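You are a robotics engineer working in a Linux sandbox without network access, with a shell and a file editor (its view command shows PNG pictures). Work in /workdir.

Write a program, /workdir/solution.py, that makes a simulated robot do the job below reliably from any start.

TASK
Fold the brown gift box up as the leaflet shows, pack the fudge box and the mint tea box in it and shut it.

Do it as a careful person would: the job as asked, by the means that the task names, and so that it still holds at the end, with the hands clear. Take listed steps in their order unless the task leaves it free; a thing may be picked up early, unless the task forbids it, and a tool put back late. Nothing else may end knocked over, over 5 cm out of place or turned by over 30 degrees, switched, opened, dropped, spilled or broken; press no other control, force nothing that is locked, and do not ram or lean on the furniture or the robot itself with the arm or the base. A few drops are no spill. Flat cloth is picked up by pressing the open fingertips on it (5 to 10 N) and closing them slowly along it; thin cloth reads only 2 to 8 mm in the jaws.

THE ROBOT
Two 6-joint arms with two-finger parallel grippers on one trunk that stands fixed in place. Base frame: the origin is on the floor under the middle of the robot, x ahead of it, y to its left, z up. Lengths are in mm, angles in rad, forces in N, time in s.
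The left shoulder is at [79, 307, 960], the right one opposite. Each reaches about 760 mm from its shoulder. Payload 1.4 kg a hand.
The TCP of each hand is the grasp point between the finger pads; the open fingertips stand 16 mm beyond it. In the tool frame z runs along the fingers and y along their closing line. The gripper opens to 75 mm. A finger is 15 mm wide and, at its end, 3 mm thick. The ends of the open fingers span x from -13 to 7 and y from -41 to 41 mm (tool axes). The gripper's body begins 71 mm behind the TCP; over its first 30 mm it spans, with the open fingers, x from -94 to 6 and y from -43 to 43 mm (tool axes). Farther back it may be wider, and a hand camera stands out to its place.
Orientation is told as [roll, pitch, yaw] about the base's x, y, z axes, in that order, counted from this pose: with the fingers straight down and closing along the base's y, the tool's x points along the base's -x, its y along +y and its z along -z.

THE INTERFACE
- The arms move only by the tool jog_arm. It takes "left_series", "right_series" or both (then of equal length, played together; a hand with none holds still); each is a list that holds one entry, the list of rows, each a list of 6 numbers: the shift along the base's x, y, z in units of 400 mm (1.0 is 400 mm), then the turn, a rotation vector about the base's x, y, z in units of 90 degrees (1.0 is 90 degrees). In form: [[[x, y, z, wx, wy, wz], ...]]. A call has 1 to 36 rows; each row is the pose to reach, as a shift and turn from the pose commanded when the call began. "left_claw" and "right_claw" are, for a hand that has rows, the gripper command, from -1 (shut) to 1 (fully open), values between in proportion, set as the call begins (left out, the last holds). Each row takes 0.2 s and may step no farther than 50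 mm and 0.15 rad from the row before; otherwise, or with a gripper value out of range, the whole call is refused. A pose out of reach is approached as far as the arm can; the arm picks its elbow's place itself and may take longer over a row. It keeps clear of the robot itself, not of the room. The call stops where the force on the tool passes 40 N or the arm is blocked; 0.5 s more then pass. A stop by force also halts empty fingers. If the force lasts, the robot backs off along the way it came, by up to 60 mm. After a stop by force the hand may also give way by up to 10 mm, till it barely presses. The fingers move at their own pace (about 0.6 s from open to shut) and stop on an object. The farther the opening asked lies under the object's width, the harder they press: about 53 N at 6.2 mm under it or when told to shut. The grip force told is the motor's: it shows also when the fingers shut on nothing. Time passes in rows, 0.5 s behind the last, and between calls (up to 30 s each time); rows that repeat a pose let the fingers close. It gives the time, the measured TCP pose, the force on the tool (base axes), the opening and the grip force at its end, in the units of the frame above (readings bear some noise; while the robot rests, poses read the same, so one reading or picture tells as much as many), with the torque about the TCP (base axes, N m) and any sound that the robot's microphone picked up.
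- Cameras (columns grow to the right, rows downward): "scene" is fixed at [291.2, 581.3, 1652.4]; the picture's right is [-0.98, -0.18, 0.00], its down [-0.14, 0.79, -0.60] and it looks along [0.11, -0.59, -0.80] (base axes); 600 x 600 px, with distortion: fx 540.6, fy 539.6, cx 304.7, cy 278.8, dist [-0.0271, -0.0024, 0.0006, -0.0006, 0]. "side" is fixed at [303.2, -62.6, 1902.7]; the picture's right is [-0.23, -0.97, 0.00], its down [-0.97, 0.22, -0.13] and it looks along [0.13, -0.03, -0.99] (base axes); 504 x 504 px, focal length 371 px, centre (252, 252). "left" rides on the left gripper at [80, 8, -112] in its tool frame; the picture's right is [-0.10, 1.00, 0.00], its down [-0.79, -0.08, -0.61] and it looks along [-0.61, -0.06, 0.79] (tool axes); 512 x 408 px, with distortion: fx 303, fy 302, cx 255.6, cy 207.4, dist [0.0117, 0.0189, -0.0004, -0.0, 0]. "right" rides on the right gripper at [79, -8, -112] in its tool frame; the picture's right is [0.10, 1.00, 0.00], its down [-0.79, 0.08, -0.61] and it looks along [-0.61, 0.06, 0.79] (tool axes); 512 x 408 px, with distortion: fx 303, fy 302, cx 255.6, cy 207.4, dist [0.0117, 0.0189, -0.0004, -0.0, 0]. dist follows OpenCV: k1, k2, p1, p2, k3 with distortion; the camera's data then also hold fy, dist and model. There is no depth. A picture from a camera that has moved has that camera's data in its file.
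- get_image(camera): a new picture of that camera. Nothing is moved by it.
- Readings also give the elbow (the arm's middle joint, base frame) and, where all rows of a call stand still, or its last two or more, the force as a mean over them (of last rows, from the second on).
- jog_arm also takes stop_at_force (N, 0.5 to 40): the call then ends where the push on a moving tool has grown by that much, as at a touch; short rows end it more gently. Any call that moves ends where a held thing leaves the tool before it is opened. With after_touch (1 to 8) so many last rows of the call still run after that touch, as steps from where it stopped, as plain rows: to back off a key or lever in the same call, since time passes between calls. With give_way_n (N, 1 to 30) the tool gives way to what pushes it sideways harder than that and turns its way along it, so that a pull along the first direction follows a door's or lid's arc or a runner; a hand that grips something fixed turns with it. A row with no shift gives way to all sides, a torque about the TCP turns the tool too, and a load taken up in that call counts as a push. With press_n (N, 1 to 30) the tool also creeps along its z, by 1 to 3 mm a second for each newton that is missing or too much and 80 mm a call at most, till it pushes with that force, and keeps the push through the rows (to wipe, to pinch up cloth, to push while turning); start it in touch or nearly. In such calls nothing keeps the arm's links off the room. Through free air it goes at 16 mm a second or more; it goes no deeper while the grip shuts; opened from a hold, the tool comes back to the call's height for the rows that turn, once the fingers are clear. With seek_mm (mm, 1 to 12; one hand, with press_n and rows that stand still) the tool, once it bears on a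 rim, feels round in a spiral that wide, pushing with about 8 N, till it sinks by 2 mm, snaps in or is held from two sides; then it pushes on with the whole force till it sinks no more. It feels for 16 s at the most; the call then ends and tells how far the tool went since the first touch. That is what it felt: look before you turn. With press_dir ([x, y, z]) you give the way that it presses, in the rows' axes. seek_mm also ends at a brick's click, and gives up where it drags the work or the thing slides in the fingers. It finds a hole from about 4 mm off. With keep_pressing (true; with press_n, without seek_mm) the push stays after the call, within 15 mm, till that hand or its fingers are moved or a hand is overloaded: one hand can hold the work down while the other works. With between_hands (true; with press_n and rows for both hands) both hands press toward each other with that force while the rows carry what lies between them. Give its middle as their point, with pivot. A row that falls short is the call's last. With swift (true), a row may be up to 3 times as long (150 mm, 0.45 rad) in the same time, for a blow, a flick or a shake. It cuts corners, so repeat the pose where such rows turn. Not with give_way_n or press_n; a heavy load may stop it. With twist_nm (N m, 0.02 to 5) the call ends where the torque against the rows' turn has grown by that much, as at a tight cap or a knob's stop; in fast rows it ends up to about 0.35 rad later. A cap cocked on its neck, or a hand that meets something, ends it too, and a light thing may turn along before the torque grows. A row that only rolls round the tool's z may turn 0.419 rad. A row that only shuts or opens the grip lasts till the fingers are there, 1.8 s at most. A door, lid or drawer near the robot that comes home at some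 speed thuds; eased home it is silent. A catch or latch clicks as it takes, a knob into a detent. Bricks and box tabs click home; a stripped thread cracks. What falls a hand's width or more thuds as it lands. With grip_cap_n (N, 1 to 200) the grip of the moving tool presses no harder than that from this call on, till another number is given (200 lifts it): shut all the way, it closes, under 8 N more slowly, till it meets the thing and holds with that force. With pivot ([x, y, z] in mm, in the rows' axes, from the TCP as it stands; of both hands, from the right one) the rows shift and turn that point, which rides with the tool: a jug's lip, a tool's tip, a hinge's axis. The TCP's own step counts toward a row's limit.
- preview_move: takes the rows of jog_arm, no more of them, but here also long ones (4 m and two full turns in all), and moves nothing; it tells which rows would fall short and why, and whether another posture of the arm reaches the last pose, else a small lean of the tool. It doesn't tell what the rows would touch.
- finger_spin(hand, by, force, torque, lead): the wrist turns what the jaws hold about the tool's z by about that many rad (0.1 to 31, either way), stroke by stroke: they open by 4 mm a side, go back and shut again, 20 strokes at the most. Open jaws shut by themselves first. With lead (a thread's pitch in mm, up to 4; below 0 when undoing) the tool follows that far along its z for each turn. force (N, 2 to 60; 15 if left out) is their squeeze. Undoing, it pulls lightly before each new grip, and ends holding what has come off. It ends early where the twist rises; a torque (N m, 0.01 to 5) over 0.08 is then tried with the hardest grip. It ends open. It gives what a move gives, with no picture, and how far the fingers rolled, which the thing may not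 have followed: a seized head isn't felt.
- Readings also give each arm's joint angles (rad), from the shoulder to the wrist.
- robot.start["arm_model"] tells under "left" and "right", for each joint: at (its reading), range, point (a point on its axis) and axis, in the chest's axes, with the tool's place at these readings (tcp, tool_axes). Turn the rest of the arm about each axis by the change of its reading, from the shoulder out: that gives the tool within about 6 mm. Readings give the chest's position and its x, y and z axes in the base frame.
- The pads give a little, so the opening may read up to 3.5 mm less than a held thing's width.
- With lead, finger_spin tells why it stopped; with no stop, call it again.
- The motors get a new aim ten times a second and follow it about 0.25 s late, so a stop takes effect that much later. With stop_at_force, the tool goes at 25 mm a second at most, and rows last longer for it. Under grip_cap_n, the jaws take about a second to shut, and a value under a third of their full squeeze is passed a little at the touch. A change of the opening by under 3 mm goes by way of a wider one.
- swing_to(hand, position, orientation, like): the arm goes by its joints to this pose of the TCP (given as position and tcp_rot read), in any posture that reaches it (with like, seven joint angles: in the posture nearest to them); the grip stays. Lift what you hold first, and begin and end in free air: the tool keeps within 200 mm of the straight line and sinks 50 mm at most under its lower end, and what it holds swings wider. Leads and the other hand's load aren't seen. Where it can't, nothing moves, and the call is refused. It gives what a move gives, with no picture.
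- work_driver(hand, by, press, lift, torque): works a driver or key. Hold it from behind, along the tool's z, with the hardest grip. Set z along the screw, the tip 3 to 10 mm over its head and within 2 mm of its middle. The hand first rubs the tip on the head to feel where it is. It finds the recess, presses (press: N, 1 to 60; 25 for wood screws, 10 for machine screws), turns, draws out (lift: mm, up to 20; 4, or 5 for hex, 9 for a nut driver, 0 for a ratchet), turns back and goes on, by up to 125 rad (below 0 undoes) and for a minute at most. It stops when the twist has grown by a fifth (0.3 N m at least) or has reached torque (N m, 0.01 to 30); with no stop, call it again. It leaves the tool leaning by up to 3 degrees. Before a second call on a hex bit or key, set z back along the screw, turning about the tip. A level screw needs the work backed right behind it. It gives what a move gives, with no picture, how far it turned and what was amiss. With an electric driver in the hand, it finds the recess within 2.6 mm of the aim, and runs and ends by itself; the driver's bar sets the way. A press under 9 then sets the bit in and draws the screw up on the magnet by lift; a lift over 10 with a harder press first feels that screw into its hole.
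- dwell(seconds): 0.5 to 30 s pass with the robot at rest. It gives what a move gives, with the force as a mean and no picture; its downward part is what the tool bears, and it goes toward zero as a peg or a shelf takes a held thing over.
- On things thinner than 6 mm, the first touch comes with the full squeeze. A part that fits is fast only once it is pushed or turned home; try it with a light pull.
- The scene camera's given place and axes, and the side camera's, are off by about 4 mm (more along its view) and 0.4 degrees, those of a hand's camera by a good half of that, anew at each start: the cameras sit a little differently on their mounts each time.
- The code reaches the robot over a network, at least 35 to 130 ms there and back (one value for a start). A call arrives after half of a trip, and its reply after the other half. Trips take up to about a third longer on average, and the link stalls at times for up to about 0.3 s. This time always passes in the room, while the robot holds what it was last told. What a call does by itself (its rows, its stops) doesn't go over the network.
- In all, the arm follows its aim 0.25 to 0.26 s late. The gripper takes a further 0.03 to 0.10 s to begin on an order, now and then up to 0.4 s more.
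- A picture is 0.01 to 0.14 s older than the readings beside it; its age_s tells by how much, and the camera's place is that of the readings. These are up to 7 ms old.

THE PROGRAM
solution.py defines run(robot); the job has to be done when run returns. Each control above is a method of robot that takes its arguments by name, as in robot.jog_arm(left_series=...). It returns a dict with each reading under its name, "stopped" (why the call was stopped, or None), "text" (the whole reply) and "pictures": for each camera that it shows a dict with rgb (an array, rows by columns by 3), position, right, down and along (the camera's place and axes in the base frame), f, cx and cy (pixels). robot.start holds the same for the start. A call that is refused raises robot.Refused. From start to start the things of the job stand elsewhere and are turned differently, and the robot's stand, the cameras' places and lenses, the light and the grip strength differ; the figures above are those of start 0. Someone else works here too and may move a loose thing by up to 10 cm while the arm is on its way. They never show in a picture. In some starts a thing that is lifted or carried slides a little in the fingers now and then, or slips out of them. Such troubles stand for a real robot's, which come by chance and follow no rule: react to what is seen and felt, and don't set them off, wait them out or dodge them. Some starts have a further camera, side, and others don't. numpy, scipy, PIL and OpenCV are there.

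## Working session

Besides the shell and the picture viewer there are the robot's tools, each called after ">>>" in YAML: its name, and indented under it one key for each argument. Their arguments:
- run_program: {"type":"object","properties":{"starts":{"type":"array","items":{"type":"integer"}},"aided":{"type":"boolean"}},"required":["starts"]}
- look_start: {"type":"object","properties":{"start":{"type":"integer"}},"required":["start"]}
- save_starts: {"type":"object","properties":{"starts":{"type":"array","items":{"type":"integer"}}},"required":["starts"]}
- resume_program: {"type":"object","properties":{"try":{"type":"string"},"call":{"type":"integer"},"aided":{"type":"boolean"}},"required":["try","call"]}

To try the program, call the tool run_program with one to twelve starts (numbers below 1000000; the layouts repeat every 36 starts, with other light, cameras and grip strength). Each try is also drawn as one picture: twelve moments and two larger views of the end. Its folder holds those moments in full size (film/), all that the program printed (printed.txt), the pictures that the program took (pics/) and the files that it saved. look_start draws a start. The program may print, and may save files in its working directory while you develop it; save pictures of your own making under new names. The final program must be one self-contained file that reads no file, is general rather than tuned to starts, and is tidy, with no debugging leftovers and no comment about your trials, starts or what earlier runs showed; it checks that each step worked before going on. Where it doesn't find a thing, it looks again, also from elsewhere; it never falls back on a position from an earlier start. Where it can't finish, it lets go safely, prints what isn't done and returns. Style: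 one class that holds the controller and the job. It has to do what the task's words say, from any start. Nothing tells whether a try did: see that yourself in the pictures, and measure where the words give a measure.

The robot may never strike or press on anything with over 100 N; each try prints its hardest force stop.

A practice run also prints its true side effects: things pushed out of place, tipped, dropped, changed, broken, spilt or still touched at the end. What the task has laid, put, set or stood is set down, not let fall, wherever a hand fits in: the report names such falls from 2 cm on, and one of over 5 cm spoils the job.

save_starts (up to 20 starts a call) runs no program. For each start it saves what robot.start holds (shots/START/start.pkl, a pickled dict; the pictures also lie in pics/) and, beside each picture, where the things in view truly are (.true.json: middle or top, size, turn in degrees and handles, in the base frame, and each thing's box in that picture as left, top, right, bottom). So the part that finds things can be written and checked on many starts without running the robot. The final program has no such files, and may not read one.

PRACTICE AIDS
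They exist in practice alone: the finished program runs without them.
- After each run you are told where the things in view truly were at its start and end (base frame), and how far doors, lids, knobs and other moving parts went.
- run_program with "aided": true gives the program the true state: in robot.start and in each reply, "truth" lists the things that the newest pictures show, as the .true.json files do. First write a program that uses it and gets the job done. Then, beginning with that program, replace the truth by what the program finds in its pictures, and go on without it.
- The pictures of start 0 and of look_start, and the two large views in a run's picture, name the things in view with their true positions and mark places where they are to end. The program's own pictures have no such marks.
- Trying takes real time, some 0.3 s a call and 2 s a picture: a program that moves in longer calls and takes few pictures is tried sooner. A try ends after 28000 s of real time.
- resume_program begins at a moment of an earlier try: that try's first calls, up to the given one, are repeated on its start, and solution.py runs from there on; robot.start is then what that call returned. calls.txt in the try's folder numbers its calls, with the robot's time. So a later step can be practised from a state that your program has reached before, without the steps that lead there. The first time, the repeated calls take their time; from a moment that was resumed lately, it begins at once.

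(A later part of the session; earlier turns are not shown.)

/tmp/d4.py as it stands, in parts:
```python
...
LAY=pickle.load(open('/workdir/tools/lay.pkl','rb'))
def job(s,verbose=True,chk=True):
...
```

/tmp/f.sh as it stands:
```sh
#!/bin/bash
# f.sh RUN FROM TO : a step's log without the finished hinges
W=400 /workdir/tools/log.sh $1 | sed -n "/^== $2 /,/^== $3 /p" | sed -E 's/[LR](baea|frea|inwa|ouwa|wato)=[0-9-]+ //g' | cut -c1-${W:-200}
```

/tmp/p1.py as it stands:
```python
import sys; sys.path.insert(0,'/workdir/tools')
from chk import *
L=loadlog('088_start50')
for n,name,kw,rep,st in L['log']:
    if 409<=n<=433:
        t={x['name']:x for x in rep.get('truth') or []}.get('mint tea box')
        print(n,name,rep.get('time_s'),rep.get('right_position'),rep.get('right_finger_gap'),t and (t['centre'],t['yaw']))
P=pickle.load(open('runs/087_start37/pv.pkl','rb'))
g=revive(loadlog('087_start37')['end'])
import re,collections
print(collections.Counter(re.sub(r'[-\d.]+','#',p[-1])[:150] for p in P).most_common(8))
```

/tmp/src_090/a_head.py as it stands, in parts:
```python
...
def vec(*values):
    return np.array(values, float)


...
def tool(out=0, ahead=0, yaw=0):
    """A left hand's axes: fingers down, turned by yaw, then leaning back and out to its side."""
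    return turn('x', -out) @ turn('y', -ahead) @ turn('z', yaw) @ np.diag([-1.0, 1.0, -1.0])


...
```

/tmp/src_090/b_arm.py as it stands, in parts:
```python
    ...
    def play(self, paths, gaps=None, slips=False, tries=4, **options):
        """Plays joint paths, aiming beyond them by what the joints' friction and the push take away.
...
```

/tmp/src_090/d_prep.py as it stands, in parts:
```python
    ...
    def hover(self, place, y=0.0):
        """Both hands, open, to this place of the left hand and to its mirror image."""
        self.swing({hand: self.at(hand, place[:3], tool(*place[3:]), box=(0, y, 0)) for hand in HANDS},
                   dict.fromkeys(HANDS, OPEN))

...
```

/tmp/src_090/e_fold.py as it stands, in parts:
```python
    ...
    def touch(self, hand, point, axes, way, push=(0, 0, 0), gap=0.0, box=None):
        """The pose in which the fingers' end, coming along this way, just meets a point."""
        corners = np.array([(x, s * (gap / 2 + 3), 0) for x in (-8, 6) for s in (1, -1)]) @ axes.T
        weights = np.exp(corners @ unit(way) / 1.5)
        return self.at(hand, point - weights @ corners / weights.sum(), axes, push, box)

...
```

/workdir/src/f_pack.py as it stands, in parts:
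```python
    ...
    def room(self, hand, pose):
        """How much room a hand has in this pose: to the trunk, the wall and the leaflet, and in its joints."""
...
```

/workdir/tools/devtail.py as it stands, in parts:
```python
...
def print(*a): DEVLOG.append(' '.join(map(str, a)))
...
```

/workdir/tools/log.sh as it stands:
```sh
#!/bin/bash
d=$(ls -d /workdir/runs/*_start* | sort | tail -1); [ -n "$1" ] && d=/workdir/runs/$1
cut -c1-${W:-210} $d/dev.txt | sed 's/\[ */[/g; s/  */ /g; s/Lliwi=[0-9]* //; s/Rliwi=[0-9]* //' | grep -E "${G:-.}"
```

```bash
cd /workdir; cat exp/lid.py exp/lidr.py exp/p1.py; cat tools/chk.py; cat tools/build.py; cat tools/devtail.py | head -120
```

```text
def experiment(g):
    global MAX_FAILS
    MAX_FAILS = 1
    Dev.only = 'lid|tuck|back wall'; Dev.fine = 0
    g.angles.update({'lid': 0, 'tuck flap': 0})
    g.let_go('left')
    g.run_from(16)
def experiment(g):
    global MAX_FAILS
    MAX_FAILS = 3
    Dev.only = 'lid|tuck|back wall'; Dev.fine = 0
    g.angles.update({'lid': 0, 'tuck flap': 0}); g.items = dict.fromkeys(ITEMS)
    def trace(s, tag): s.say(tag, [h for h in HANDS if s.place_of(h)[1] < 290] or HANDS)
    Dev.trace = trace
    Dev.thr = lambda s, f: 8
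    bend = Dev.bend_flap
    def weak(s, hand):
        move = s.move
        s.pad = lambda hand, point, axes, finger, push=(0, 0, 0), gap=OPEN: GiftBoxPacker.pad(s, hand, point + (0, 0, 9 * (gap > 20)), axes, finger, push, gap)
        try: bend(s, hand)
        finally: del s.pad
    Dev.bend_flap = weak
    g.let_go('left')
    g.run_from(16)
def experiment(g):
    out = []
    rng = np.random.default_rng(1)
    def rows(hand, pose):
        arm = g.arms[hand]; q = g.posture(hand, *pose[:2])
        if q is None: return None
        tip, axes = g.chain(hand, q)[:2]
        return np.r_[(tip - 16 * axes[:, 2] - arm.sent[0]) / 400, logm(axes @ arm.sent[1].T) / (np.pi / 2)].tolist()
    for k in range(60):
        o, a, y = rng.uniform(0, 50), rng.uniform(0, 30), rng.uniform(-100, 60)
        Y, Z = rng.uniform(-60, 200), rng.uniform(-50, 60)
        poses = [g.at('right', (x, Y, Z), tool(o, a, y), box=(0, 0, 0)) for x in np.arange(380, 130, -10.)]
        rr = [rows('right', p) for p in poses]; n = rr.index(None) if None in rr else len(rr)
        if n < 3: continue
        rep = g.robot.r.preview_move(right_series=[rr[:n]])
        out.append(('trunk', poses[:n], rep['text']))
        if k < 3: print(rep['text'][:600])
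    for k in range(60):
        P = {}
        for h in HANDS:
            o, a, y = rng.uniform(0, 40), rng.uniform(0, 20), rng.uniform(-100, 60); X, Z = rng.uniform(340, 420), rng.uniform(0, 60)
            P[h] = [g.at(h, (X, Y, Z), tool(o, a, y), box=(0, 0, 0)) for Y in np.arange(170, -40, -7.)]
        rr = {h: [rows(h, p) for p in P[h]] for h in HANDS}; n = min(r.index(None) if None in r else len(r) for r in rr.values())
        if n < 3: continue
        rep = g.robot.r.preview_move(right_series=[rr['right'][:n]], left_series=[rr['left'][:n]])
        out.append(('arms', {h: P[h][:n] for h in HANDS}, rep['text']))
        if k < 2: print(rep['text'][:600])
    pickle.dump(out, open('prev.pkl', 'wb'))
"""offline clearance checks and drawings"""
from dev import *
from scipy.spatial import cKDTree, ConvexHull
vec,tool,turn,cos,sin,unit=S.vec,S.tool,S.turn,S.cos,S.sin,S.unit
def hullpts(P,d=4):
    H=ConvexHull(P,qhull_options='QJ'); out=[]
    for t in H.simplices:
        a,b,c=P[t]; n=int(max(np.linalg.norm(b-a),np.linalg.norm(c-a),np.linalg.norm(c-b))/d)+1
        i,j=np.meshgrid(np.arange(n+1),np.arange(n+1)); m=i+j<=n
        out.append(a+np.outer(i[m]/n,b-a)+np.outer(j[m]/n,c-a))
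    return np.unique(np.round(np.vstack(out)/2)*2,axis=0)
F=S.FINGER
FS=[np.r_[F*(1,0,1),F][[0,1,2,k,6,7,8,9,k+7,13]] for k in (2,)]+[np.array([(x,y*t,z) for x,t,z in ((7,12,-40),(-42,12,-40),(-66,17,-57),(-94,22,-66),(-94,22,-87),(7,22,-87)) for y in (0,1)],float)]
FS[0]=np.array([(x,y*t,z) for x,t,z in ((7,3,0),(-8,3,0),(-42,12,-40),(7,12,-40)) for y in (0,1)],float)
FP=np.vstack([hullpts(f) for f in FS]); BODY=np.array([(x,y,z) for x in (-94,6) for y in (-43,43) for z in (-87,-112)],float); BP=hullpts(BODY,6)
def parts(g,hand,q,gap):
    tip,axes,_=g.true_pose(hand,q); _,_,axis,point=g.chain(hand,q); W=lambda P:tip+P@axes.T
    out={}
    for s,n in ((1,'f+'),(-1,'f-')):
        P=FP*(1,s,1)+(0,s*gap/2,0); far=P[:,2]<-14
        out[n]=(W(P[far]),0); out['tip'+n[1]]=(W(P[~far]),0)
    out['body']=(W(BP),0)
    wrist,cam=W(vec(-44,0,-125)),W(vec(80,0,-128))
    elbow=point[2]+55*unit(np.cross(point[3]-point[2],axis[2])*np.sign(axis[2]@np.cross(point[2]-point[1],point[3]-point[2])))
    for n,a,b,r in (('upper',point[1],point[2],42),('fore',elbow,point[3],36),('j4',point[3],point[4],36),('wrist',point[4],W(vec(-44,0,-140)),33),('stalk',wrist,cam,5),('cam',cam,cam,16),('j5',point[4]-40*axis[4],point[4]+42*axis[4],35)):
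        out[n]=(np.linspace(a,b,12),r)
    return out
def polypts(P,d=3):
    n=np.cross(P[1]-P[0],P[2]-P[0]); e1=unit(P[1]-P[0]); e2=unit(np.cross(n,e1)); Q=np.c_[(P-P[0])@e1,(P-P[0])@e2].astype(np.float32)
    G=np.array([(x,y) for x in np.arange(Q[:,0].min(),Q[:,0].max(),d) for y in np.arange(Q[:,1].min(),Q[:,1].max(),d) if cv2.pointPolygonTest(Q,(float(x),float(y)),False)>=0]).reshape(-1,2)
    return np.vstack([P[0]+np.outer(G[:,0],e1)+np.outer(G[:,1],e2),np.linspace(P,np.roll(P,-1,0),40).reshape(-1,3)])
def sh(n): return ''.join(w[0].upper() if w in S.HANDS else w[:2] for w in n.split())
LOC={}
def panelpts(g,angles):
    out={}
    for (n,pn),P in zip(S.PANELS.items(),g.panels(angles=angles)):
        O=np.c_[np.array(pn[3],float),np.zeros(len(P))]
        if n not in LOC: LOC[n]=polypts(O)
        A=np.linalg.lstsq(np.c_[O[:,:2],np.ones(len(O))],P,rcond=None)[0]
        out[n]=np.c_[LOC[n][:,:2],np.ones(len(LOC[n]))]@A
    return out
def trunk(X): return np.linalg.norm(np.clip(np.c_[X[:,0]-150,np.abs(X[:,2]-825)-15,np.abs(X[:,1])-450],0,None),axis=1).min()
FRAMES=[]
def check(g,tag,poses,angles=None,lim=6,qs=None,draw=True):
    """poses: hand -> (pose, gap)"""
    msg=[];P={};Q={}
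    for h,(pose,gap) in poses.items():
        q=qs[h] if qs else g.posture(h,*pose[:2])
        if q is None: msg.append(f'{h} UNREACHABLE'); continue
        L=g.arms[h].limits; m=np.degrees(np.minimum(q-L[:,0],L[:,1]-q)); msg.append(f'{h[0]} j{m.argmin()+1}:{m.min():.0f}')
        P[h]=parts(g,h,q,gap); Q[h]=(q,gap)
    pp={n:cKDTree(x) for n,x in panelpts(g,angles).items()}
    for h,ps in P.items():
        for n,(X,r) in ps.items():
            z=X[:,2].min()-r-740
            if z<lim and not (n[:3]=='tip' and z>-2.5): msg.append(f'{h[0]}.{n}/table {z:.0f}')
            for pn,T in pp.items():
                d=T.query(X,distance_upper_bound=r+lim+2)[0].min()-r-1.5
                if d<lim: msg.append(f'{h[0]}.{n}/{sh(pn)} {d:.0f}')
            d=trunk(X)-r
            if d<30 and n not in('upper',): msg.append(f'{h[0]}.{n}/trunk {d:.0f}')
    if len(P)==2:
        best=min((cKDTree(X).query(Y)[0].min()-r-s,n,m) for n,(X,r) in P['left'].items() for m,(Y,s) in P['right'].items())
        if best[0]<50: msg.append(f'ARMS {best[1]}/{best[2]} {best[0]:.0f}')
    print(tag,'|',', '.join(msg))
    if draw: FRAMES.append((tag,g.box.copy(),g.panels(angles=angles),P))
def render(frames=None,views=((-60,25),),w=400,cols=4,span=620,path='/workdir/v/a.png'):
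    ims=[]
    for tag,box,polys,P in frames or FRAMES:
        for az,el in views:
            d=turn('z',box[2]+az)@vec(cos(el),0,-sin(el)); r=unit(np.cross(d,(0,0,1))); up=np.cross(r,d); c=vec(box[0],box[1],830); k=w/span
            pr=lambda X:np.c_[(X-c)@r*k+w/2,w*.4-(X-c)@up*k]
            im=np.full((int(w*.75),w,3),235,np.uint8); items=[]
            for p in polys: items.append(((p.mean(0)-c)@d+(300 if p[:,2].max()<745 else 0),'p',p,None))
            for h,ps in P.items():
                for n,(X,rad) in ps.items():
                    if n in('upper',): continue
                    items.append(((X.mean(0)-c)@d,'s',X,(rad,(160,90,60) if h=='left' else (60,60,170))))
            for _,t,X,e in sorted(items,key=lambda x:-x[0]):
                ov=im.copy()
                if t=='p': q=pr(X).astype(np.int32); cv2.fillPoly(ov,[q],(120,170,210)); col=(40,70,110)
                else:
                    q=pr(X); col=e[1]
                    if e[0]: q=(q[:,None]+e[0]*k*np.c_[np.cos(np.arange(0,6.3,.4)),np.sin(np.arange(0,6.3,.4))]).reshape(-1,2)
                    q=cv2.convexHull(q.astype(np.int32)); cv2.fillPoly(ov,[q],tuple(x+60 for x in col))
                im=cv2.addWeighted(im,.35,ov,.65,0); cv2.polylines(im,[q],True,col,1,cv2.LINE_AA)
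            cv2.putText(im,tag,(4,14),0,.45,(0,0,0)); ims.append(im)
    sheet(ims,cols,path=path)

def watch(g,verbose=True,panels=True):
    """checks every call of a dry run: joint margins, trunk, other arm (aimed and commanded poses), panels"""
    play=g.play; gaps={h:g.gap(h) for h in S.HANDS}; g.calls=0; g.warn=[]
    def cmd(h,q,push): return q+push@g.true_pose(h,q)[2][:3]/S.STIFFNESS
    def thin(ps): return {n:(X if r else X[::4],r) for n,(X,r) in ps.items()}
    def p2(paths,gp=None,**o):
        gaps.update(gp or {}); n=len(next(iter(paths.values()))); worst={}; hit={}
        pp={k:cKDTree(x) for k,x in panelpts(g,None).items()} if panels else {}
        def note(k,d,w):
            if d<worst.get(k,(1e9,))[0]: worst[k]=(d,w)
        for i in sorted({*range(0,n,2),n-1}):
            st={h:paths[h][i] if h in paths else (g.arms[h].aim,g.arms[h].push) for h in S.HANDS}
            for kind in ('aim','cmd'):
                if kind=='cmd' and not any(np.any(p) for _,p in st.values()): continue
                Q={h:q if kind=='aim' else cmd(h,q,p) for h,(q,p) in st.items()}; P={h:thin(parts(g,h,Q[h],gaps[h])) for h in Q}
                for h in paths:
                    L=g.arms[h].limits; m=np.degrees(np.minimum(Q[h]-L[:,0],L[:,1]-Q[h])); note('joint',m.min(),f'{h[0]}{m.argmin()+1}')
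                    for nm,(X,r) in P[h].items():
                        if nm!='upper': note('trunk',trunk(X)-r,f'{h[0]}.{nm}/{kind}')
                        if kind=='aim':
                            if nm[:3]!='tip': note('table',X[:,2].min()-r-740,f'{h[0]}.{nm}')
                            for pn,T in pp.items():
                                d=T.query(X,distance_upper_bound=r+8)[0].min()-r-1.5
                                if d<3 and nm[:3]!='tip': hit[f'{h[0]}.{nm}/{sh(pn)}']=1
                A={h:(np.vstack([X for X,r in P[h].values()]),np.concatenate([[r]*len(X) for X,r in P[h].values()]),sum([[k]*len(X) for k,(X,r) in P[h].items()],[])) for h in P}
                from scipy.spatial.distance import cdist
                D=cdist(A['left'][0],A['right'][0])-A['left'][1][:,None]-A['right'][1]; a,b=np.unravel_index(D.argmin(),D.shape); note('arms',D[a,b],f"{A['left'][2][a]}/{A['right'][2][b]}/{kind}")
        play(paths,gp,**o); g.calls+=1
        lim=dict(joint=8,trunk=32,table=4,arms=30); msg=[f'{k} {d:.0f} {w}' for k,(d,w) in worst.items() if d<lim[k]]+list(hit)
        if msg:
            fr=sys._getframe(1); names=[]
            while fr and len(names)<3:
                if fr.f_code.co_name not in('move','swing','<module>'): names.append(fr.f_code.co_name)
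                fr=fr.f_back
            g.warn.append(msg)
            if verbose: print(f'call {g.calls}','<'.join(names[:2]),':',', '.join(msg))
    g.play=p2; g.measure=lambda *a,**k:1.0
    def frame(tag,angles=None): FRAMES.append((tag,g.box.copy(),g.panels(angles=angles),{h:parts(g,h,g.arms[h].aim,gaps[h]) for h in S.HANDS}))
    g.frame=frame; return g
def drawparts(g,v,im,hands=S.HANDS,k=1):
    for h in hands:
        for n,(X,r) in parts(g,h,g.joints(h),g.gap(h)).items():
            q,d=g.project(v,X)
            if d.min()<30: continue
            if r: q=(q[:,None]+(r*v.focal[0]/d)[:,None,None]*np.c_[np.cos(np.arange(0,6.3,.3)),np.sin(np.arange(0,6.3,.3))]).reshape(-1,2)
            cv2.polylines(im,[cv2.convexHull((q*k).astype(np.int32))],True,(0,255,255),1,cv2.LINE_AA)
    return im

from scipy.spatial.distance import cdist
def cloud(g,h,pose,gap,cmd=False,q=None):
    q=g.posture(h,*pose[:2]) if q is None else q
    if q is None: return None
    if cmd: q=q+pose[2]@g.true_pose(h,q)[2][:3]/S.STIFFNESS
    L=g.arms[h].limits; ps={n:(X if r else X[::6],r) for n,(X,r) in parts(g,h,q,gap).items() if n!='upper'}
    return types.SimpleNamespace(q=q,X=np.vstack([X for X,r in ps.values()]),r=np.concatenate([[r]*len(X) for X,r in ps.values()]),n=np.array(sum([[k]*len(X) for k,(X,r) in ps.items()],[])),margin=np.degrees(np.minimum(q-L[:,0],L[:,1]-q)).min())
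def apart(a,b): return (cdist(a.X,b.X)-a.r[:,None]-b.r).min()
def ctrunk(a): return (np.linalg.norm(np.clip(np.c_[a.X[:,0]-150,np.abs(a.X[:,2]-825)-15,np.abs(a.X[:,1])-450],0,None),axis=1)-a.r).min()
def ctable(a): m=~np.char.startswith(a.n,'tip'); return (a.X[m,2]-a.r[m]).min()-740
def cpanel(a,T,skiptip=False):
    m=~np.char.startswith(a.n,'tip') if skiptip else slice(None); return (T.query(a.X[m])[0]-a.r[m]).min()-1.5
"""build.py EXPERIMENT [RUN_DIR_PREFIX MARK]... -> solution.py (dev)"""
import sys,glob,pickle,zlib,base64,os
src=''.join(open(f).read() for f in sorted(glob.glob('/workdir/src/[a-y]_*.py')))
res={}
for run,mark in zip(sys.argv[2::2],sys.argv[3::2]):
    d=f'/workdir/runs/{run}'
    if not os.path.isdir(d): d=sorted(glob.glob(d+'*'))[0]
    m=pickle.load(open(d+'/log.pkl','rb'))['marks'][mark]
    t=pickle.loads(m[1])['reading']['time_s']
    res[t]=base64.b64encode(zlib.compress(pickle.dumps(m))).decode(); print('resume',d.split('/')[-1],'call',m[0],'t',t)
out=src+open('/workdir/tools/devtail.py').read()+f'\nRESUME = {res!r}\n'+open(f'/workdir/exp/{sys.argv[1]}.py').read()
compile(out,'s','exec'); open('/workdir/solution.py','w').write(out)

# ======== development harness
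import pickle, base64, traceback, zlib
np.set_printoptions(suppress=True, precision=1, linewidth=200)
import builtins
DEVLOG = []
def print(*a): DEVLOG.append(' '.join(map(str, a)))
class Tap:
    def __init__(s, robot, n=0):
        s.r = robot; s.Refused = robot.Refused; s.start = robot.start; s.n = n; s.log = []; s.truth = {}; s.note(robot.start); s.job = None
    def note(s, rep):
        for t in rep.get('truth') or []: s.truth[t['name'].replace('brown gift box ', '')] = t
    def __getattr__(s, name):
        def call(**kw):
            rep = getattr(s.r, name)(**kw); s.n += 1; s.note(rep)
            slim = dict(rep); slim['pictures'] = {k: {a: b for a, b in p.items() if a != 'rgb'} for k, p in (rep.get('pictures') or {}).items()}
            s.log.append((s.n, name, kw, slim, s.job.state() if name == 'get_image' else None))
            if name != 'get_image':
                extra = [l for l in rep['text'].split('\n') if l.strip() and not any(k in l for k in ('time_s', '_position', 'tcp_rot', 'ft_force', '_moment', 'finger_gap', 'gripper_force', 'joint angles', '_elbow', 'joints allow', 'chest ', 'stops so far', 'mean', 'head pan'))]
                if extra: print(f'   #{s.n} NOTE', str(extra)[:300])
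            return rep
        return call
def short(n): return ''.join(w[0].upper() if w in HANDS else w[:2] for w in n.split())
class Dev(GiftBoxPacker):
    failures = 0; load = None; marks = {}; unsure = False; clicks = 0; fine = 0; only = ''
    def state(s): return pickle.dumps({k: v for k, v in s.__dict__.items() if k not in ('robot', 'reading', 'views', 'troubles')} | {'reading': {k: v for k, v in s.reading.items() if k not in ('pictures', 'truth', 'arm_model')}})
    def mark(s, name):
        s.marks[name] = (s.robot.n, s.state(), dict(s.robot.truth)); print(f'== {name} call {s.robot.n} t={s.reading["time_s"]:.0f}', s.true())
    def true(s):
        T = s.robot.truth; b = T.get('brown gift box')
        return ' '.join(f"{short(n)}={t['now']:.{s.fine}f}" for n, t in sorted(T.items()) if 'now' in t and abs(t['now']) > 1.5 and re.search(s.only, n)) + (f" box{[int(x) for x in b['centre']]}{b['yaw'] + 90:.0f}/{b['tilt']}" if b else '')
    def say(s, tag='', hands=HANDS):
        out = []
        for h in hands:
            tip, R, _ = s.true_pose(h); t2, R2, _ = s.true_pose(h, s.arms[h].aim); m = turn('z', -s.box[2]) * vec(1, SIDE[h], 1)[:, None]
            out.append(f"{h[0].upper()}{s.place_of(h).round().astype(int)} e{(m @ (tip - t2)).round().astype(int)} a{np.degrees(np.linalg.norm(logm(R @ R2.T))):.0f} F{(m @ s.reading[h + '_ft_force']).round().astype(int)} g{s.gap(h):.1f}")
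        print(f'#{s.robot.n}', tag, ' '.join(out), '|', s.true())
    def trace(s, tag): s.say(tag, [h for h in HANDS if s.arms[h].push[2] > -10 and s.place_of(h)[1] < 290] or HANDS)
    def measure(s, *hinges, **kw):
        b = s.box.copy(); sup = GiftBoxPacker.measure(s, *hinges, **kw)
        print(f'#{s.robot.n} EST {sup:.2f} {s.box} d{s.box - b}', ' '.join(f'{short(n)}={s.angles[n]:.0f}' for n in hinges), '|', s.true()); return sup
    est = measure
    def shows(s, views, name, instead):
        v = GiftBoxPacker.shows(s, views, name, instead); t = s.robot.truth.get(name, {}).get('now')
        print(f'#{s.robot.n} SHOWS {name} {v:.2f} true {t}')
        if t is not None and (v < (0.4 if name == 'lid' else -0.45)) != (abs(t - instead) < abs(t - s.angles[name])): SUMMARY.append(f'(shows {short(name)} {v:.2f} true {t:.0f})')
        return v if t is None or not TRUTH_CHECKS else 1.0 if abs(t - instead) > abs(t - s.angles[name]) else -1.0
    def items_true(s): return ' '.join(f"{n[0]}{[int(x) for x in t['centre']]}{t['yaw']:.0f}/{t['tilt']}" for n in ITEMS for t in [s.robot.truth.get(n)] if t)
    def attempt(s, what, step, *a):
        def logged(*a):
            try: step(*a)
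            except Exception as e:
                where = '<'.join([f.name for f in traceback.extract_tb(e.__traceback__) if f.name not in ('logged', 'move', 'play')][::-1][:3])
                SUMMARY.append(f'[{s.index} #{s.robot.n} {where}: {str(e)[:90]}]'); s.say('FAIL ' + where); s.fails += 1
                if s.fails >= MAX_FAILS: raise SystemError('enough')
                raise
        s.index = [st[0] for st in s.steps()].index(what); s.mark(str(s.index)); print('   ', what, s.items_true())
        return GiftBoxPacker.attempt(s, what, logged, *a)
    fails = 0
    def run_from(s, first, last=99):
        for st in s.steps()[first:last]:
            if not s.attempt(*st): return SUMMARY.append('GAVE UP')
        s.mark('end'); SUMMARY.append('DONE')
    def snap(s, *names):
        for n in names: s.robot.get_image(camera=n) if n in HANDS or n in s.fixed else None
SUMMARY = []; VERBOSE = False; TRUTH_CHECKS = False; MAX_FAILS = 5
def run(robot):
    if RESUME:
        n, st, T = pickle.loads(zlib.decompress(base64.b64decode(RESUME[min(RESUME, key=lambda t: abs(t - robot.start['time_s']))])))
        g = Dev.__new__(Dev); g.__dict__.update(pickle.loads(st)); g.robot = Tap(robot, n); g.robot.truth = T | g.robot.truth
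    else:
        g = Dev(Tap(robot))
    g.robot.job = g; g.troubles = RuntimeError, ValueError, IndexError, cv2.error, robot.Refused
    for a in g.arms.values(): a.__dict__.setdefault('rise', 0.0); a.__dict__.setdefault('bears', np.zeros(3))
    try: experiment(g)
    except Exception as e: print(traceback.format_exc()[-700:]); g.say('died'); SUMMARY.append('DIED ' + repr(e)[:80])
    finally:
        open('dev.txt', 'w').write('\n'.join(DEVLOG)); builtins.print('\n'.join(DEVLOG) if VERBOSE else ' '.join(SUMMARY))
        pickle.dump(dict(log=g.robot.log, marks=g.marks, end=g.state()), open('log.pkl', 'wb'))
```

```bash
cd /workdir; cat /tmp/d4.py; cat tools/dev.py | head -150; ls runs | tail -30 | tr '\n' ' '
```

```text
"""dry run of the job on a layout"""
import sys; sys.path.insert(0,'/workdir/tools')
from chk import *
LAY=pickle.load(open('/workdir/tools/lay.pkl','rb'))
def job(s,verbose=True,chk=True):
    box,table,leaflet,items=LAY[s]; g=dry(14); g.robot.Refused=KeyError
    g=watch(g,verbose) if chk else g; g.measure=lambda *a,**k:1.0
    g.box=box.copy(); g.table=table; g.leaflet=leaflet if s!=28 else vec(590,-15,-5); T={k:v.copy() for k,v in items.items()}
    g.gap=lambda h:67.; g.trace=lambda t:None; g.renew_command=lambda:None; g.look_at_table=lambda:[0]; g.shows=lambda *a:1
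    g.items=T; g.find_item=lambda n,v:None; g.look=lambda n:None; g.fit_item=lambda n,v,c,x,s:(x,1.); g.check_grip=g.check_card=lambda *a:None
    g.in_hand=lambda *a:vec(0,0,-9)
    def li(h,n): g.move({h: g.at(h, (-10, 25, 135), tool(5, 10, -90))}); return np.zeros((2,3))
    g.look_inside=li; ph=g.press_home
    def p(h):
        try: ph(h)
        except RuntimeError as e:
            if 'click' not in str(e): raise
        g.angles.update({'back wall': 88, 'front wall': 88, f'{h} outer wall': 90, f'{h} wall top': 80,f'{h} inner wall': 100})
    g.press_home=p; g.hover(S.PARK); return g
if __name__=='__main__':
    g=job(int(sys.argv[1]))
    for st in g.steps()[1:]:
        print('==',st[0],g.robot.rows*.2); st[1](*st[2:])
    print(g.robot.rows*.2)
"""offline helpers: load the class from src, fake robots"""
import sys,glob,pickle,types,numpy as np,cv2
sys.path.insert(0,'/workdir/tools')
from common import truth,boxpose,start
np.set_printoptions(suppress=True,precision=1,linewidth=200)
def source(): return ''.join(open(f).read() for f in sorted(glob.glob('/workdir/src/[a-y]_*.py')))
S=types.ModuleType('sol'); exec(compile(source(),'sol','exec'),S.__dict__)
class Still:
    Refused=KeyError
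    def __init__(s,st): s.start=st
    def get_image(s,camera): return {'pictures':{camera:s.start['pictures'][camera]}}
def sheet(ims,cols,w=None,path='/workdir/v/a.png'):
    w=w or ims[0].shape[1]; h=int(w*ims[0].shape[0]/ims[0].shape[1])
    ims=[cv2.resize(i if i.ndim==3 else cv2.cvtColor(i,cv2.COLOR_GRAY2BGR),(w,h),interpolation=cv2.INTER_AREA) for i in ims]
    while len(ims)%cols: ims.append(ims[0]*0)
    cv2.imwrite(path,np.vstack([np.hstack(ims[i:i+cols]) for i in range(0,len(ims),cols)]))
def cardim(v,rgb):
    im=rgb[...,::-1].astype(float)*.6; im[...,2]+=np.clip(v.card,0,1)*90; im[...,0]+=np.clip(-v.card,0,1)*90; im[~v.clear]+=(0,60,0)
    return im.clip(0,255).astype(np.uint8)
class Dry:
    Refused=KeyError
    """a robot that goes exactly where the program aims"""
    def __init__(s,st): s.start=st; s.job=None; s.rows=0
    def jog_arm(s,**kw):
        g=s.job; r=dict(g.reading); r['stopped']=None; r['text']=''; s.rows+=len(kw['left_series'][0])+2.5
        for h in S.HANDS:
            q=np.zeros(7); q[S.JOINTS]=g.arms[h].aim+g.arms[h].lag; r[h+'_joint angles']=q
            if h+'_claw' in kw: r[h+'_finger_gap']=(kw[h+'_claw']+1)*37.5
        return r
    def preview_move(s,**kw): return {'text':''}
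    def dwell(s,seconds): s.rows+=seconds*5; return s.job.reading
def dry(s=0):
    r=Dry(start(s)); g=S.GiftBoxPacker(r); r.job=g; return g
def rundir(p): return sorted(glob.glob(f'/workdir/runs/{p}*'))[0]
def loadlog(p):
    d=rundir(p); L=pickle.load(open(d+'/log.pkl','rb'))
    fs=sorted((f for f in glob.glob(d+'/pics/*.png') if '/000_' not in f),key=lambda f:int(f.split('/')[-1].split('_')[0]))
    ent=[e for e in L['log'] if e[1]=='get_image']; fs=fs[len(fs)-len(ent):]
    for e,f in zip(ent,fs):
        assert e[2]['camera'] in f.split('/')[-1]; e[3]['file']=f
    return L
def withrgb(e):
    rep=dict(e[3]); n=e[2]['camera']; rep['pictures']={n:dict(rep['pictures'][n],rgb=cv2.imread(rep['file'])[...,::-1].copy())}; return rep
class Replay:
    def __init__(s,p):
        s.L=loadlog(p); s.i=0; s.start=start(int(rundir(p).split('start')[-1].split('_')[0])); s.rgb={}
    def __getattr__(s,name):
        def call(**kw):
            e=s.L['log'][s.i]; s.i+=1; assert e[1]==name,(e[1],name)
            if name!='get_image': return e[3]
            rep=withrgb(e); s.rgb[kw['camera']]=rep['pictures'][kw['camera']]['rgb']; return rep
        return call
def revive(state,rep=None):
    g=S.GiftBoxPacker.__new__(S.GiftBoxPacker); g.__dict__.update(pickle.loads(state))
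    if rep: g.robot=types.SimpleNamespace(get_image=lambda camera:rep)
    return g
def viewof(e):
    rep=withrgb(e); g=revive(e[4],rep); v=g.look(e[2]['camera']); v.rgb=rep['pictures'][v.name]['rgb']; v.n=e[0]; return g,v
def overlay(g,v,polys,im=None,col=(255,255,0)):
    im=v.rgb[...,::-1].copy() if im is None else im
    for P in polys:
        q,d=g.project(v,P)
        if d.min()>10: cv2.polylines(im,[np.round(q*8).astype(np.int32)],True,col,1,cv2.LINE_AA,3)
    return im
085_start41 085_start57 085_start59 085_start65 085_start66 085_start69 086_start14 087_start37 088_start37 088_start50 088_start52 088_start56 088_start57 088_start58 088_start64 088_start65 089_start64 090_start100 090_start104 090_start106 090_start72 090_start75 090_start77 090_start78 090_start79 090_start83 090_start95 091_start100 091_start78 092_start78 
```

```bash
cd /workdir; cat > /tmp/l1.py <<'E'
import sys; sys.path.insert(0,'/tmp'); sys.path.insert(0,'/workdir/tools')
from d4 import *
import time
def test(box, errs=None):
    g=job(6,False,False); g.box=np.array(box,float)
    if errs is not None:
        for h in S.HANDS: g.arms[h].errors=errs[h]
    for h in S.HANDS: g.angles.update({f'{h} outer wall': 90, f'{h} wall top': 80,f'{h} inner wall': 100,f'{h} lid wing':88})
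    g.angles.update({'back wall':88,'front wall':88}); g.hover(S.PARK,box[1])
    g.reading['left_gripper_force']=0
    solve=g.solve; n=[0]; out=[]
    def s2(*a):
        q=solve(*a); n[0]+= q is None; return q
    g.solve=s2; play=g.play
    def p2(*a,**k):
        r=g.robot.rows; play(*a,**k); out.append(f'{(g.robot.rows-r)*.2:.1f}'+(f'({n[0]})' if n[0] else '')); n[0]=0
    g.play=p2
    for f,h in ((g.bend_flap,'right'),(g.take_lid,'left'),(g.lower_lid,'left'),(g.press_shut,'right')):
        try: f(h)
        except RuntimeError as e: out.append(str(e))
        out.append('|')
    print(box,' '.join(out))
for box in [(400,0,0),(386,0,0),(414,0,0),(400,20,0),(400,-20,0),(400,0,6),(400,0,-6),(386,0,-6),(386,0,6)]: test(box)
E
python3 /tmp/l1.py; for r in runs/090_start78 runs/091_start78; do n=$(grep -n dwell $r/calls.txt | tail -2 | head -1 | cut -d: -f1); sed -n "$((n-37)),${n}p" $r/calls.txt | awk 'NR>1{printf "%.1f ", $2-p} {p=$2}'; echo; done; W=170 /tmp/f.sh 091_start78 15 end
```

```text
(400, 0, 0) 2.5(21) 1.5 0.7 1.1 1.1 0.7 5.3 1.3 0.9 1.5 1.1 1.5 | 2.9 1.5 0.9 0.9 0.9 2.3 2.5 1.7 | 1.3 1.3 1.3 1.1 1.3 1.3 1.3 1.1 1.3 | 2.3 1.7 1.7 1.3 2.3 2.7 |
(386, 0, 0) 2.5(21) 1.5 0.7 1.1 1.1 0.7 5.3 1.3 0.9 1.5 1.1 1.5 | 2.9 1.5 0.9 0.9 0.9 2.3 2.5 1.7 | 1.3 1.3 1.3 1.1 1.3 1.3 1.3 1.1 1.3 | 2.3 1.7 1.7 1.3 2.3 2.7 |
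(414, 0, 0) 2.5(18) 1.5 0.7 1.1 1.1 0.7 5.3 1.3 0.9 1.3 1.1 1.5 | 2.9 1.5 0.9 0.9 0.9 2.3 2.5 1.7 | 1.3 1.3 1.3 1.1 1.3 1.3 1.3 1.1 1.3 | 2.3 1.7 1.7 1.3 2.3 2.7 |
(400, 20, 0) 2.5(18) 1.5 0.7 1.1 1.1 0.7 5.3 1.3 0.9 1.3 1.1 1.5 | 2.9 1.5 0.9 0.9 0.9 2.3 2.5 1.7 | 1.3 1.3 1.3 1.1 1.3 1.3 1.3 1.1 1.3 | 2.3 1.7 1.7 1.3 2.3 2.7 |
(400, -20, 0) 2.5(21) 1.5 0.7 1.1 1.1 0.7 5.3 1.3 0.9 1.5 1.1 1.5 | 2.9 1.5 0.9 0.9 0.9 2.3 2.5 1.7 | 1.3 1.3 1.3 1.1 1.3 1.3 1.3 1.1 1.3 | 2.5 1.7 1.7 1.3 2.3 2.7 |
(400, 0, 6) 2.5(106) 1.5 0.7 1.1 1.1 0.7 5.3 1.3 0.9 1.3 1.1 1.5 | 2.7 1.5 0.9 0.9 0.9 2.3 2.5 1.7 | 1.3 1.3 1.3 1.1 1.3 1.3 1.3 1.1 1.3 | 2.5 1.7 1.7 1.3 2.3 2.7 |
(400, 0, -6) 2.5(21) 1.5 0.7 1.1 1.1 0.7 5.3 1.3 0.9 1.5 1.1 1.5 | 2.7 1.5 0.9 0.9 0.9 2.3 2.3 1.7 | 1.3 1.3 1.3 1.1 1.3 1.3 1.3 1.1 1.3 | 2.3 1.7 1.7 1.3 2.3 2.7 |
(386, 0, -6) 2.5(21) 1.5 0.7 1.1 1.1 0.7 5.3 1.3 0.9 1.5 1.1 1.5 | 2.9 1.5 0.9 0.9 0.9 2.3 2.3 1.7 | 1.3 1.3 1.3 1.1 1.3 1.3 1.3 1.1 1.3 | 2.3 1.7 1.7 1.3 2.3 2.7 |
(386, 0, 6) 2.5(20) 1.5 0.7 1.1 1.1 0.7 5.3 1.3 0.9 1.3 1.1 1.5 | 2.7 1.5 0.9 0.9 0.9 2.3 2.5 1.7 | 1.3 1.3 1.3 1.1 1.3 1.3 1.3 1.1 1.3 | 2.5 1.7 1.7 1.3 2.3 2.7 |
0.1 3.2 1.9 0.8 1.1 1.3 0.7 5.5 1.4 1.1 1.4 1.2 1.6 3.1 1.6 1.0 1.0 1.0 2.4 2.6 1.9 2.0 2.0 2.0 1.4 1.9 2.0 1.9 1.0 1.5 1.4 2.5 1.8 1.8 1.4 2.4 6.6 
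0.1 0.2 3.2 1.6 0.8 1.2 1.2 0.8 5.5 1.4 1.5 1.4 1.3 1.6 3.2 1.6 1.0 1.0 1.0 2.5 2.6 1.8 1.4 1.5 1.4 1.2 1.4 1.5 1.4 1.2 1.4 2.5 1.8 1.8 1.4 2.5 6.5 
== 15 call 497 t=760 bawa=86 frwa=89 box[399, -4, 741]1/0
 fold in the right lid wing f[406, 34, 753]0/0 m[411, -49, 753]1/0
#502 EST 0.61 [406.3 -3.1 1.1] d[0.2 -0.5 0.4] | bawa=86 frwa=89 box[399, -4, 741]1/0
#508 lid held L[72 34 234] e[0 -1 0] a0 F[0 0 9] g2.4 R[-32 344 190] e[1 0 0] a0 F[0 0 0] g74.6 | bawa=86 frwa=89 box[398, -5, 741]1/0
#510 half R[31 110 135] e[-1 1 -3] a0 F[3 2 -2] g0.1 | bawa=86 frwa=89 box[396, -4, 741]0/0
#511 far R[41 57 134] e[4 4 -1] a1 F[-4 4 0] g0.1 | bawa=86 frwa=89 box[396, -4, 742]0/0
#513 left R[39 167 159] e[4 1 -1] a1 F[0 -1 -1] g0.1 | bawa=86 frwa=89 li=2 box[397, -4, 741]0/0
#523 EST 0.60 [402.4 -3.2 1. ] d[-3.8 -0. -0.1] | bawa=86 frwa=89 box[397, -4, 741]1/0
#523 SHOWS right lid wing 0.78 true 89.7
== 16 call 523 t=802 bawa=86 frwa=89 box[397, -4, 741]1/0
 tuck the flap in and shut the lid f[403, 35, 753]0/0 m[408, -48, 753]1/0
#528 EST 0.58 [402.5 -2.6 1. ] d[0.1 0.6 0.1] | bawa=86 frwa=89 box[397, -4, 741]1/0
#534 lid held R[73 35 234] e[1 0 0] a0 F[1 -1 1] g1.9 | bawa=86 frwa=89 box[396, -4, 741]1/0
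#535 flap softened 74 R[31 35 198] e[-1 0 0] a1 F[-1 1 4] g1.9 | bawa=86 frwa=89 li=2 tufl=82 box[394, -6, 742]2/0
#536 flap bent R[3 35 197] e[0 0 0] a1 F[2 2 3] g1.9 | bawa=87 frwa=89 li=12 tufl=70 box[394, -6, 741]2/0
#537 flap a R[6 35 192] e[2 4 -2] a1 F[0 1 2] g10.6 | bawa=88 frwa=89 li=9 tufl=76 box[394, -6, 741]2/0
#538 flap b R[1 36 169] e[2 5 -1] a1 F[0 2 5] g36.8 | bawa=88 frwa=89 li=9 tufl=91 box[394, -6, 741]2/0
#539 flap 4.5 R[6 36 160] e[4 5 -2] a2 F[-1 1 6] g36.8 | bawa=88 frwa=89 li=9 tufl=106 box[394, -6, 741]2/0
#540 upright R[22 34 168] e[3 3 1] a1 F[-2 1 3] g36.4 | bawa=88 frwa=89 tufl=103 box[394, -6, 742]2/0
#542 astride L[54 19 181] e[-2 -4 5] a2 F[-4 2 0] g63.6 R[22 34 166] e[2 3 -2] a1 F[-2 1 1] g36.4 | bawa=88 frwa=89 tufl=108 box[394, -6, 741]2/0
#543 handed L[50 15 179] e[-3 -3 6] a2 F[1 0 2] g51.5 R[21 34 162] e[1 3 -6] a2 F[0 1 3] g36.5 | bawa=88 frwa=89 tufl=112 box[394, -6, 741]3/0
#544 handed L[45 14 176] e[-4 -4 2] a1 F[4 0 2] g42.7 R[20 35 158] e[0 4 -10] a2 F[0 0 2] g36.5 | bawa=88 frwa=89 li=2 tufl=117 box[394, -6, 741]2/0
#545 handed L[45 15 176] e[-4 -3 2] a1 F[-1 0 3] g42.7 R[19 32 164] e[0 1 -4] a1 F[0 0 1] g36.7 | bawa=88 frwa=89 li=2 tufl=117 box[394, -6, 741]2/0
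#548 box held L[45 15 175] e[-4 -3 2] a1 F[0 -1 2] g42.7 R[-42 72 60] e[0 0 2] a1 F[-1 0 8] g0.0 | bawa=88 frwa=89 li=2 tufl=117 box[394, -6, 741]2/0
#549 12 (2.7) L[18 16 165] e[-9 -2 -1] a2 F[3 0 4] g43.0 R[-42 72 60] e[0 0 2] a1 F[0 -1 7] g0.0 | bawa=91 frwa=89 li=12 tufl=118 box[394, -6, 741]3/0
#550 22 (2.2) L[5 15 159] e[-5 -3 2] a2 F[3 0 5] g43.0 R[-42 72 60] e[0 0 2] a1 F[-1 0 6] g0.0 | bawa=91 frwa=89 li=19 tufl=118 box[394, -6, 741]3/0
#551 32 (2.8) L[-7 15 149] e[-4 -2 4] a1 F[2 -1 5] g43.0 R[-42 72 60] e[0 0 2] a1 F[-2 0 7] g0.0 | bawa=91 frwa=89 li=28 tufl=119 box[394, -6, 741]3/0
#554 44 (2.2) L[-26 16 127] e[-8 -2 -1] a2 F[0 -1 5] g43.1 R[-57 130 113] e[0 0 2] a1 F[-1 -1 -2] g0.0 | bawa=91 frwa=89 li=45 tufl=117 box[395, -6, 741]3/0
#555 54 (2.7) L[-37 16 107] e[-9 -1 -5] a2 F[-1 -1 5] g43.1 R[-57 130 113] e[0 0 2] a1 F[-1 -1 -1] g0.0 | bawa=91 frwa=89 li=59 tufl=115 box[395, -6, 741]3/0
#556 62 (2.2) L[-44 19 87] e[-10 2 -12] a3 F[-1 -1 3] g43.2 R[-57 130 113] e[0 0 2] a1 F[-1 -2 -2] g0.0 | bawa=91 frwa=89 li=72 tufl=110 box[396, -3, 741]2/0
#557 71 (0.0) L[-36 16 86] e[2 -1 3] a1 F[-1 0 5] g42.6 R[-57 130 113] e[0 0 2] a1 F[-1 -1 -2] g0.0 | bawa=91 frwa=89 li=70 tufl=110 box[410, -5, 741]3/0
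#559 taken L[-35 16 87] e[2 -1 4] a1 F[-1 1 7] g42.4 R[-23 51 99] e[5 1 1] a1 F[0 1 4] g0.0 | bawa=91 frwa=89 li=75 tufl=110 box[411, -5, 741]3/0
#561 let go L[-80 65 124] e[1 -1 4] a1 F[2 -1 -1] g75.0 R[-24 53 97] e[5 2 -1] a1 F[0 0 3] g0.0 | bawa=91 frwa=86 li=75 tufl=99 box[410, -5, 741]2/0
#562 shut L[-81 66 122] e[0 1 3] a1 F[2 -1 -1] g75.0 R[-32 57 69] e[2 6 -2] a2 F[0 3 13] g0.0 | bawa=91 frwa=86 li=91 tufl=89 box[409, -5, 741]2/0
#572 EST 0.59 [411.3 -5. 1.2] d[8.8 -2.4 0.2] | bawa=91 frwa=86 li=91 tufl=89 box[409, -5, 741]2/0
#572 SHOWS lid 0.98 true 90.9
== end call 572 t=884 bawa=91 frwa=86 li=91 tufl=89 box[409, -5, 741]2/0
```

```bash
cd /workdir; cat > /tmp/n1.py <<'E'
import sys; sys.path.insert(0,'/tmp'); sys.path.insert(0,'/workdir/tools')
from d4 import *
import itertools
print([ (s,)+tuple(int(x) for x in LAY[s][1]) for s in range(0,36,3)])
print(sorted((int(v[0]),int(v[1]),int(v[2]),s) for s in LAY for v in LAY[s][3].values())[:16])
g=job(28,False,False)
for x,y in [(170,-280),(185,-280),(210,-280),(170,-380),(170,-200),(210,-200),(200,-460)]:
    R=[]
    for out,ahead,yaw in itertools.product((0,25),(-30,-15,0,20),(-90,-45,0,45,90)):
        r=min(g.room('right',g.touch('right',vec(x,-y,h),tool(out,ahead,yaw),S.DOWN,box=np.zeros(3))) for h in (20,60))
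        R.append((round(r) if r>-99 else -99,out,ahead,yaw))
    print((x,y),sorted(R)[::-1][:6])
g=job(6,False,False)
for box in [(309,47,-14),(290,0,0),(290,50,20),(290,-50,-20),(340,0,-25),(400,0,0)]:
    print(box,[(o,a,[int(max(-99,min(g.room(h,g.touch(h,vec(0,105+off,z),tool(o,a,-90),(0,-1,0),box=vec(*box))) for off,z in((0,35),(30,90))))) for h in S.HANDS]) for o in (35,45,55) for a in (-15,0)])
E
python3 /tmp/n1.py
```

```text
[(0, 235, 930, -690, 500), (3, 140, 815, -520, 695), (6, 235, 925, -590, 595), (9, 195, 885, -575, 635), (12, 155, 825, -690, 495), (15, 160, 830, -495, 690), (18, 180, 880, -700, 495), (21, 160, 830, -645, 555), (24, 185, 880, -495, 695), (27, 155, 825, -695, 505), (30, 175, 875, -645, 560), (33, 170, 830, -545, 630)]
[(209, 333, -4, 14), (236, -504, -81, 1), (247, -374, -35, 14), (250, -340, -45, 28), (261, -462, -34, 17), (267, -459, -67, 20), (272, -233, 82, 16), (273, -235, 61, 22), (284, 217, 22, 34), (286, 289, 69, 27), (296, -254, 6, 32), (304, -405, 85, 29), (316, -291, -8, 30), (323, 254, -54, 17), (330, 394, 41, 10), (334, 500, 58, 15)]
(170, -280) [(11, 25, -30, 0), (11, 0, -30, 0), (9, 25, -30, 45), (8, 0, -30, 45), (8, 0, -30, -45), (-1, 25, -30, -90)]
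(185, -280) [(26, 0, -30, 0), (24, 25, -30, 45), (23, 0, -30, 45), (23, 0, -30, -45), (16, 25, -30, 0), (14, 25, -30, -90)]
(210, -280) [(47, 0, -30, 45), (47, 0, -30, -45), (45, 25, -30, 45), (40, 0, -30, 0), (38, 25, -30, 90), (38, 0, -30, 90)]
(170, -380) [(11, 0, -30, 0), (8, 0, -30, 45), (8, 0, -30, -45), (-2, 0, -30, 90), (-2, 0, -30, -90), (-10, 25, -30, 0)]
(170, -200) [(11, 25, -30, 0), (11, 0, -30, 0), (9, 25, -30, 45), (8, 0, -30, 45), (8, 0, -30, -45), (-1, 25, -30, -90)]
(210, -200) [(49, 25, -30, 45), (47, 0, -30, 45), (47, 0, -30, -45), (40, 0, -30, 0), (38, 25, -30, 90), (38, 25, -30, -90)]
(200, -460) [(-38, 0, -30, 0), (-39, 0, 20, -45), (-42, 0, 0, -45), (-45, 0, -15, -45), (-46, 0, -15, 0), (-46, 0, -30, -45)]
(309, 47, -14) [(35, -15, [15, 73]), (35, 0, [32, 49]), (45, -15, [-4, 58]), (45, 0, [16, 32]), (55, -15, [-99, 45]), (55, 0, [-4, 17])]
(290, 0, 0) [(35, -15, [68, 68]), (35, 0, [53, 53]), (45, -15, [51, 51]), (45, 0, [44, 44]), (55, -15, [30, 30]), (55, 0, [38, 38])]
(290, 50, 20) [(35, -15, [40, 34]), (35, 0, [14, 60]), (45, -15, [30, 21]), (45, 0, [0, 49]), (55, -15, [23, 0]), (55, 0, [-99, 35])]
(290, -50, -20) [(35, -15, [34, 40]), (35, 0, [60, 14]), (45, -15, [21, 30]), (45, 0, [49, 0]), (55, -15, [0, 23]), (55, 0, [36, -99])]
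(340, 0, -25) [(35, -15, [0, 59]), (35, 0, [23, 38]), (45, -15, [-99, 43]), (45, 0, [9, 21]), (55, -15, [-99, 30]), (55, 0, [-99, 4])]
(400, 0, 0) [(35, -15, [42, 42]), (35, 0, [63, 63]), (45, -15, [41, 40]), (45, 0, [67, 67]), (55, -15, [22, 22]), (55, 0, [54, 54])]
```

```bash
cd /workdir; cat > /tmp/n2.py <<'E'
import sys; sys.path.insert(0,'/tmp'); sys.path.insert(0,'/workdir/tools')
from d4 import *
g=job(6,False,False)
for box in [(309,47,-14),(280,0,0),(290,50,20),(290,-50,-20),(340,0,-25),(400,0,0),(440,0,0)]:
    print(box,[(o,a,[int(max(-99,min(g.room(h,g.touch(h,vec(0,105+off,z),tool(o,a,0),(0,-1,0),box=vec(*box))) for off,z in((0,35),(30,90))))) for h in S.HANDS]) for o in (25,32) for a in (-10,0,12)])
E
python3 /tmp/n2.py; python3 - <<'E'
import pickle
L=pickle.load(open('/workdir/runs/047_start14/log.pkl','rb')); print({k:v[0] for k,v in L['marks'].items()})
E
ls -d runs/*_start14 | tr '\n' ' '
```

```text
(309, 47, -14) [(25, -10, [42, 39]), (25, 0, [61, 17]), (25, 12, [60, -8]), (32, -10, [40, 31]), (32, 0, [60, 10]), (32, 12, [63, -14])]
(280, 0, 0) [(25, -10, [47, 47]), (25, 0, [23, 23]), (25, 12, [-4, -4]), (32, -10, [42, 42]), (32, 0, [19, 19]), (32, 12, [-7, -7])]
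(290, 50, 20) [(25, -10, [17, 39]), (25, 0, [0, 53]), (25, 12, [-17, 60]), (32, -10, [7, 40]), (32, 0, [-7, 54]), (32, 12, [-24, 63])]
(290, -50, -20) [(25, -10, [39, 17]), (25, 0, [53, 0]), (25, 12, [60, -17]), (32, -10, [40, 7]), (32, 0, [54, -7]), (32, 12, [63, -24])]
(340, 0, -25) [(25, -10, [12, 43]), (25, 0, [34, 22]), (25, 12, [51, 0]), (32, -10, [7, 32]), (32, 0, [32, 13]), (32, 12, [50, -7])]
(400, 0, 0) [(25, -10, [36, 36]), (25, 0, [50, 50]), (25, 12, [65, 65]), (32, -10, [39, 39]), (32, 0, [53, 53]), (32, 12, [68, 68])]
(440, 0, 0) [(25, -10, [20, 20]), (25, 0, [37, 37]), (25, 12, [54, 54]), (32, -10, [22, 22]), (32, 0, [39, 39]), (32, 12, [56, 56])]
{'wings': 421, 'flap': 432}
runs/011_start14 runs/012_start14 runs/013_start14 runs/014_start14 runs/015_start14 runs/016_start14 runs/017_start14 runs/018_start14 runs/019_start14 runs/020_start14 runs/021_start14 runs/022_start14 runs/023_start14 runs/024_start14 runs/025_start14 runs/026_start14 runs/027_start14 runs/028_start14 runs/029_start14 runs/030_start14 runs/031_start14 runs/032_start14 runs/033_start14 runs/034_start14 runs/035_start14 runs/036_start14 runs/037_start14 runs/038_start14 runs/039_start14 runs/040_start14 runs/041_start14 runs/042_start14 runs/043_start14 runs/044_start14 runs/045_start14 runs/046_start14 runs/047_start14 runs/048_start14 runs/049_start14 runs/050_start14 runs/051_start14 runs/052_start14 runs/053_start14 runs/054_start14 runs/055_start14 runs/056_start14 runs/057_start14 runs/060_start14 runs/061_start14 runs/062_start14 runs/063_start14 runs/064_start14 runs/065_start14 runs/066_start14 runs/067_start14 runs/068_start14 runs/069_start14 runs/070_start14 runs/072_start14 runs/073_start14 runs/074_start14 runs/075_start14 runs/077_start14 runs/078_start14 runs/080_start14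 runs/082_start14 runs/086_start14 
```

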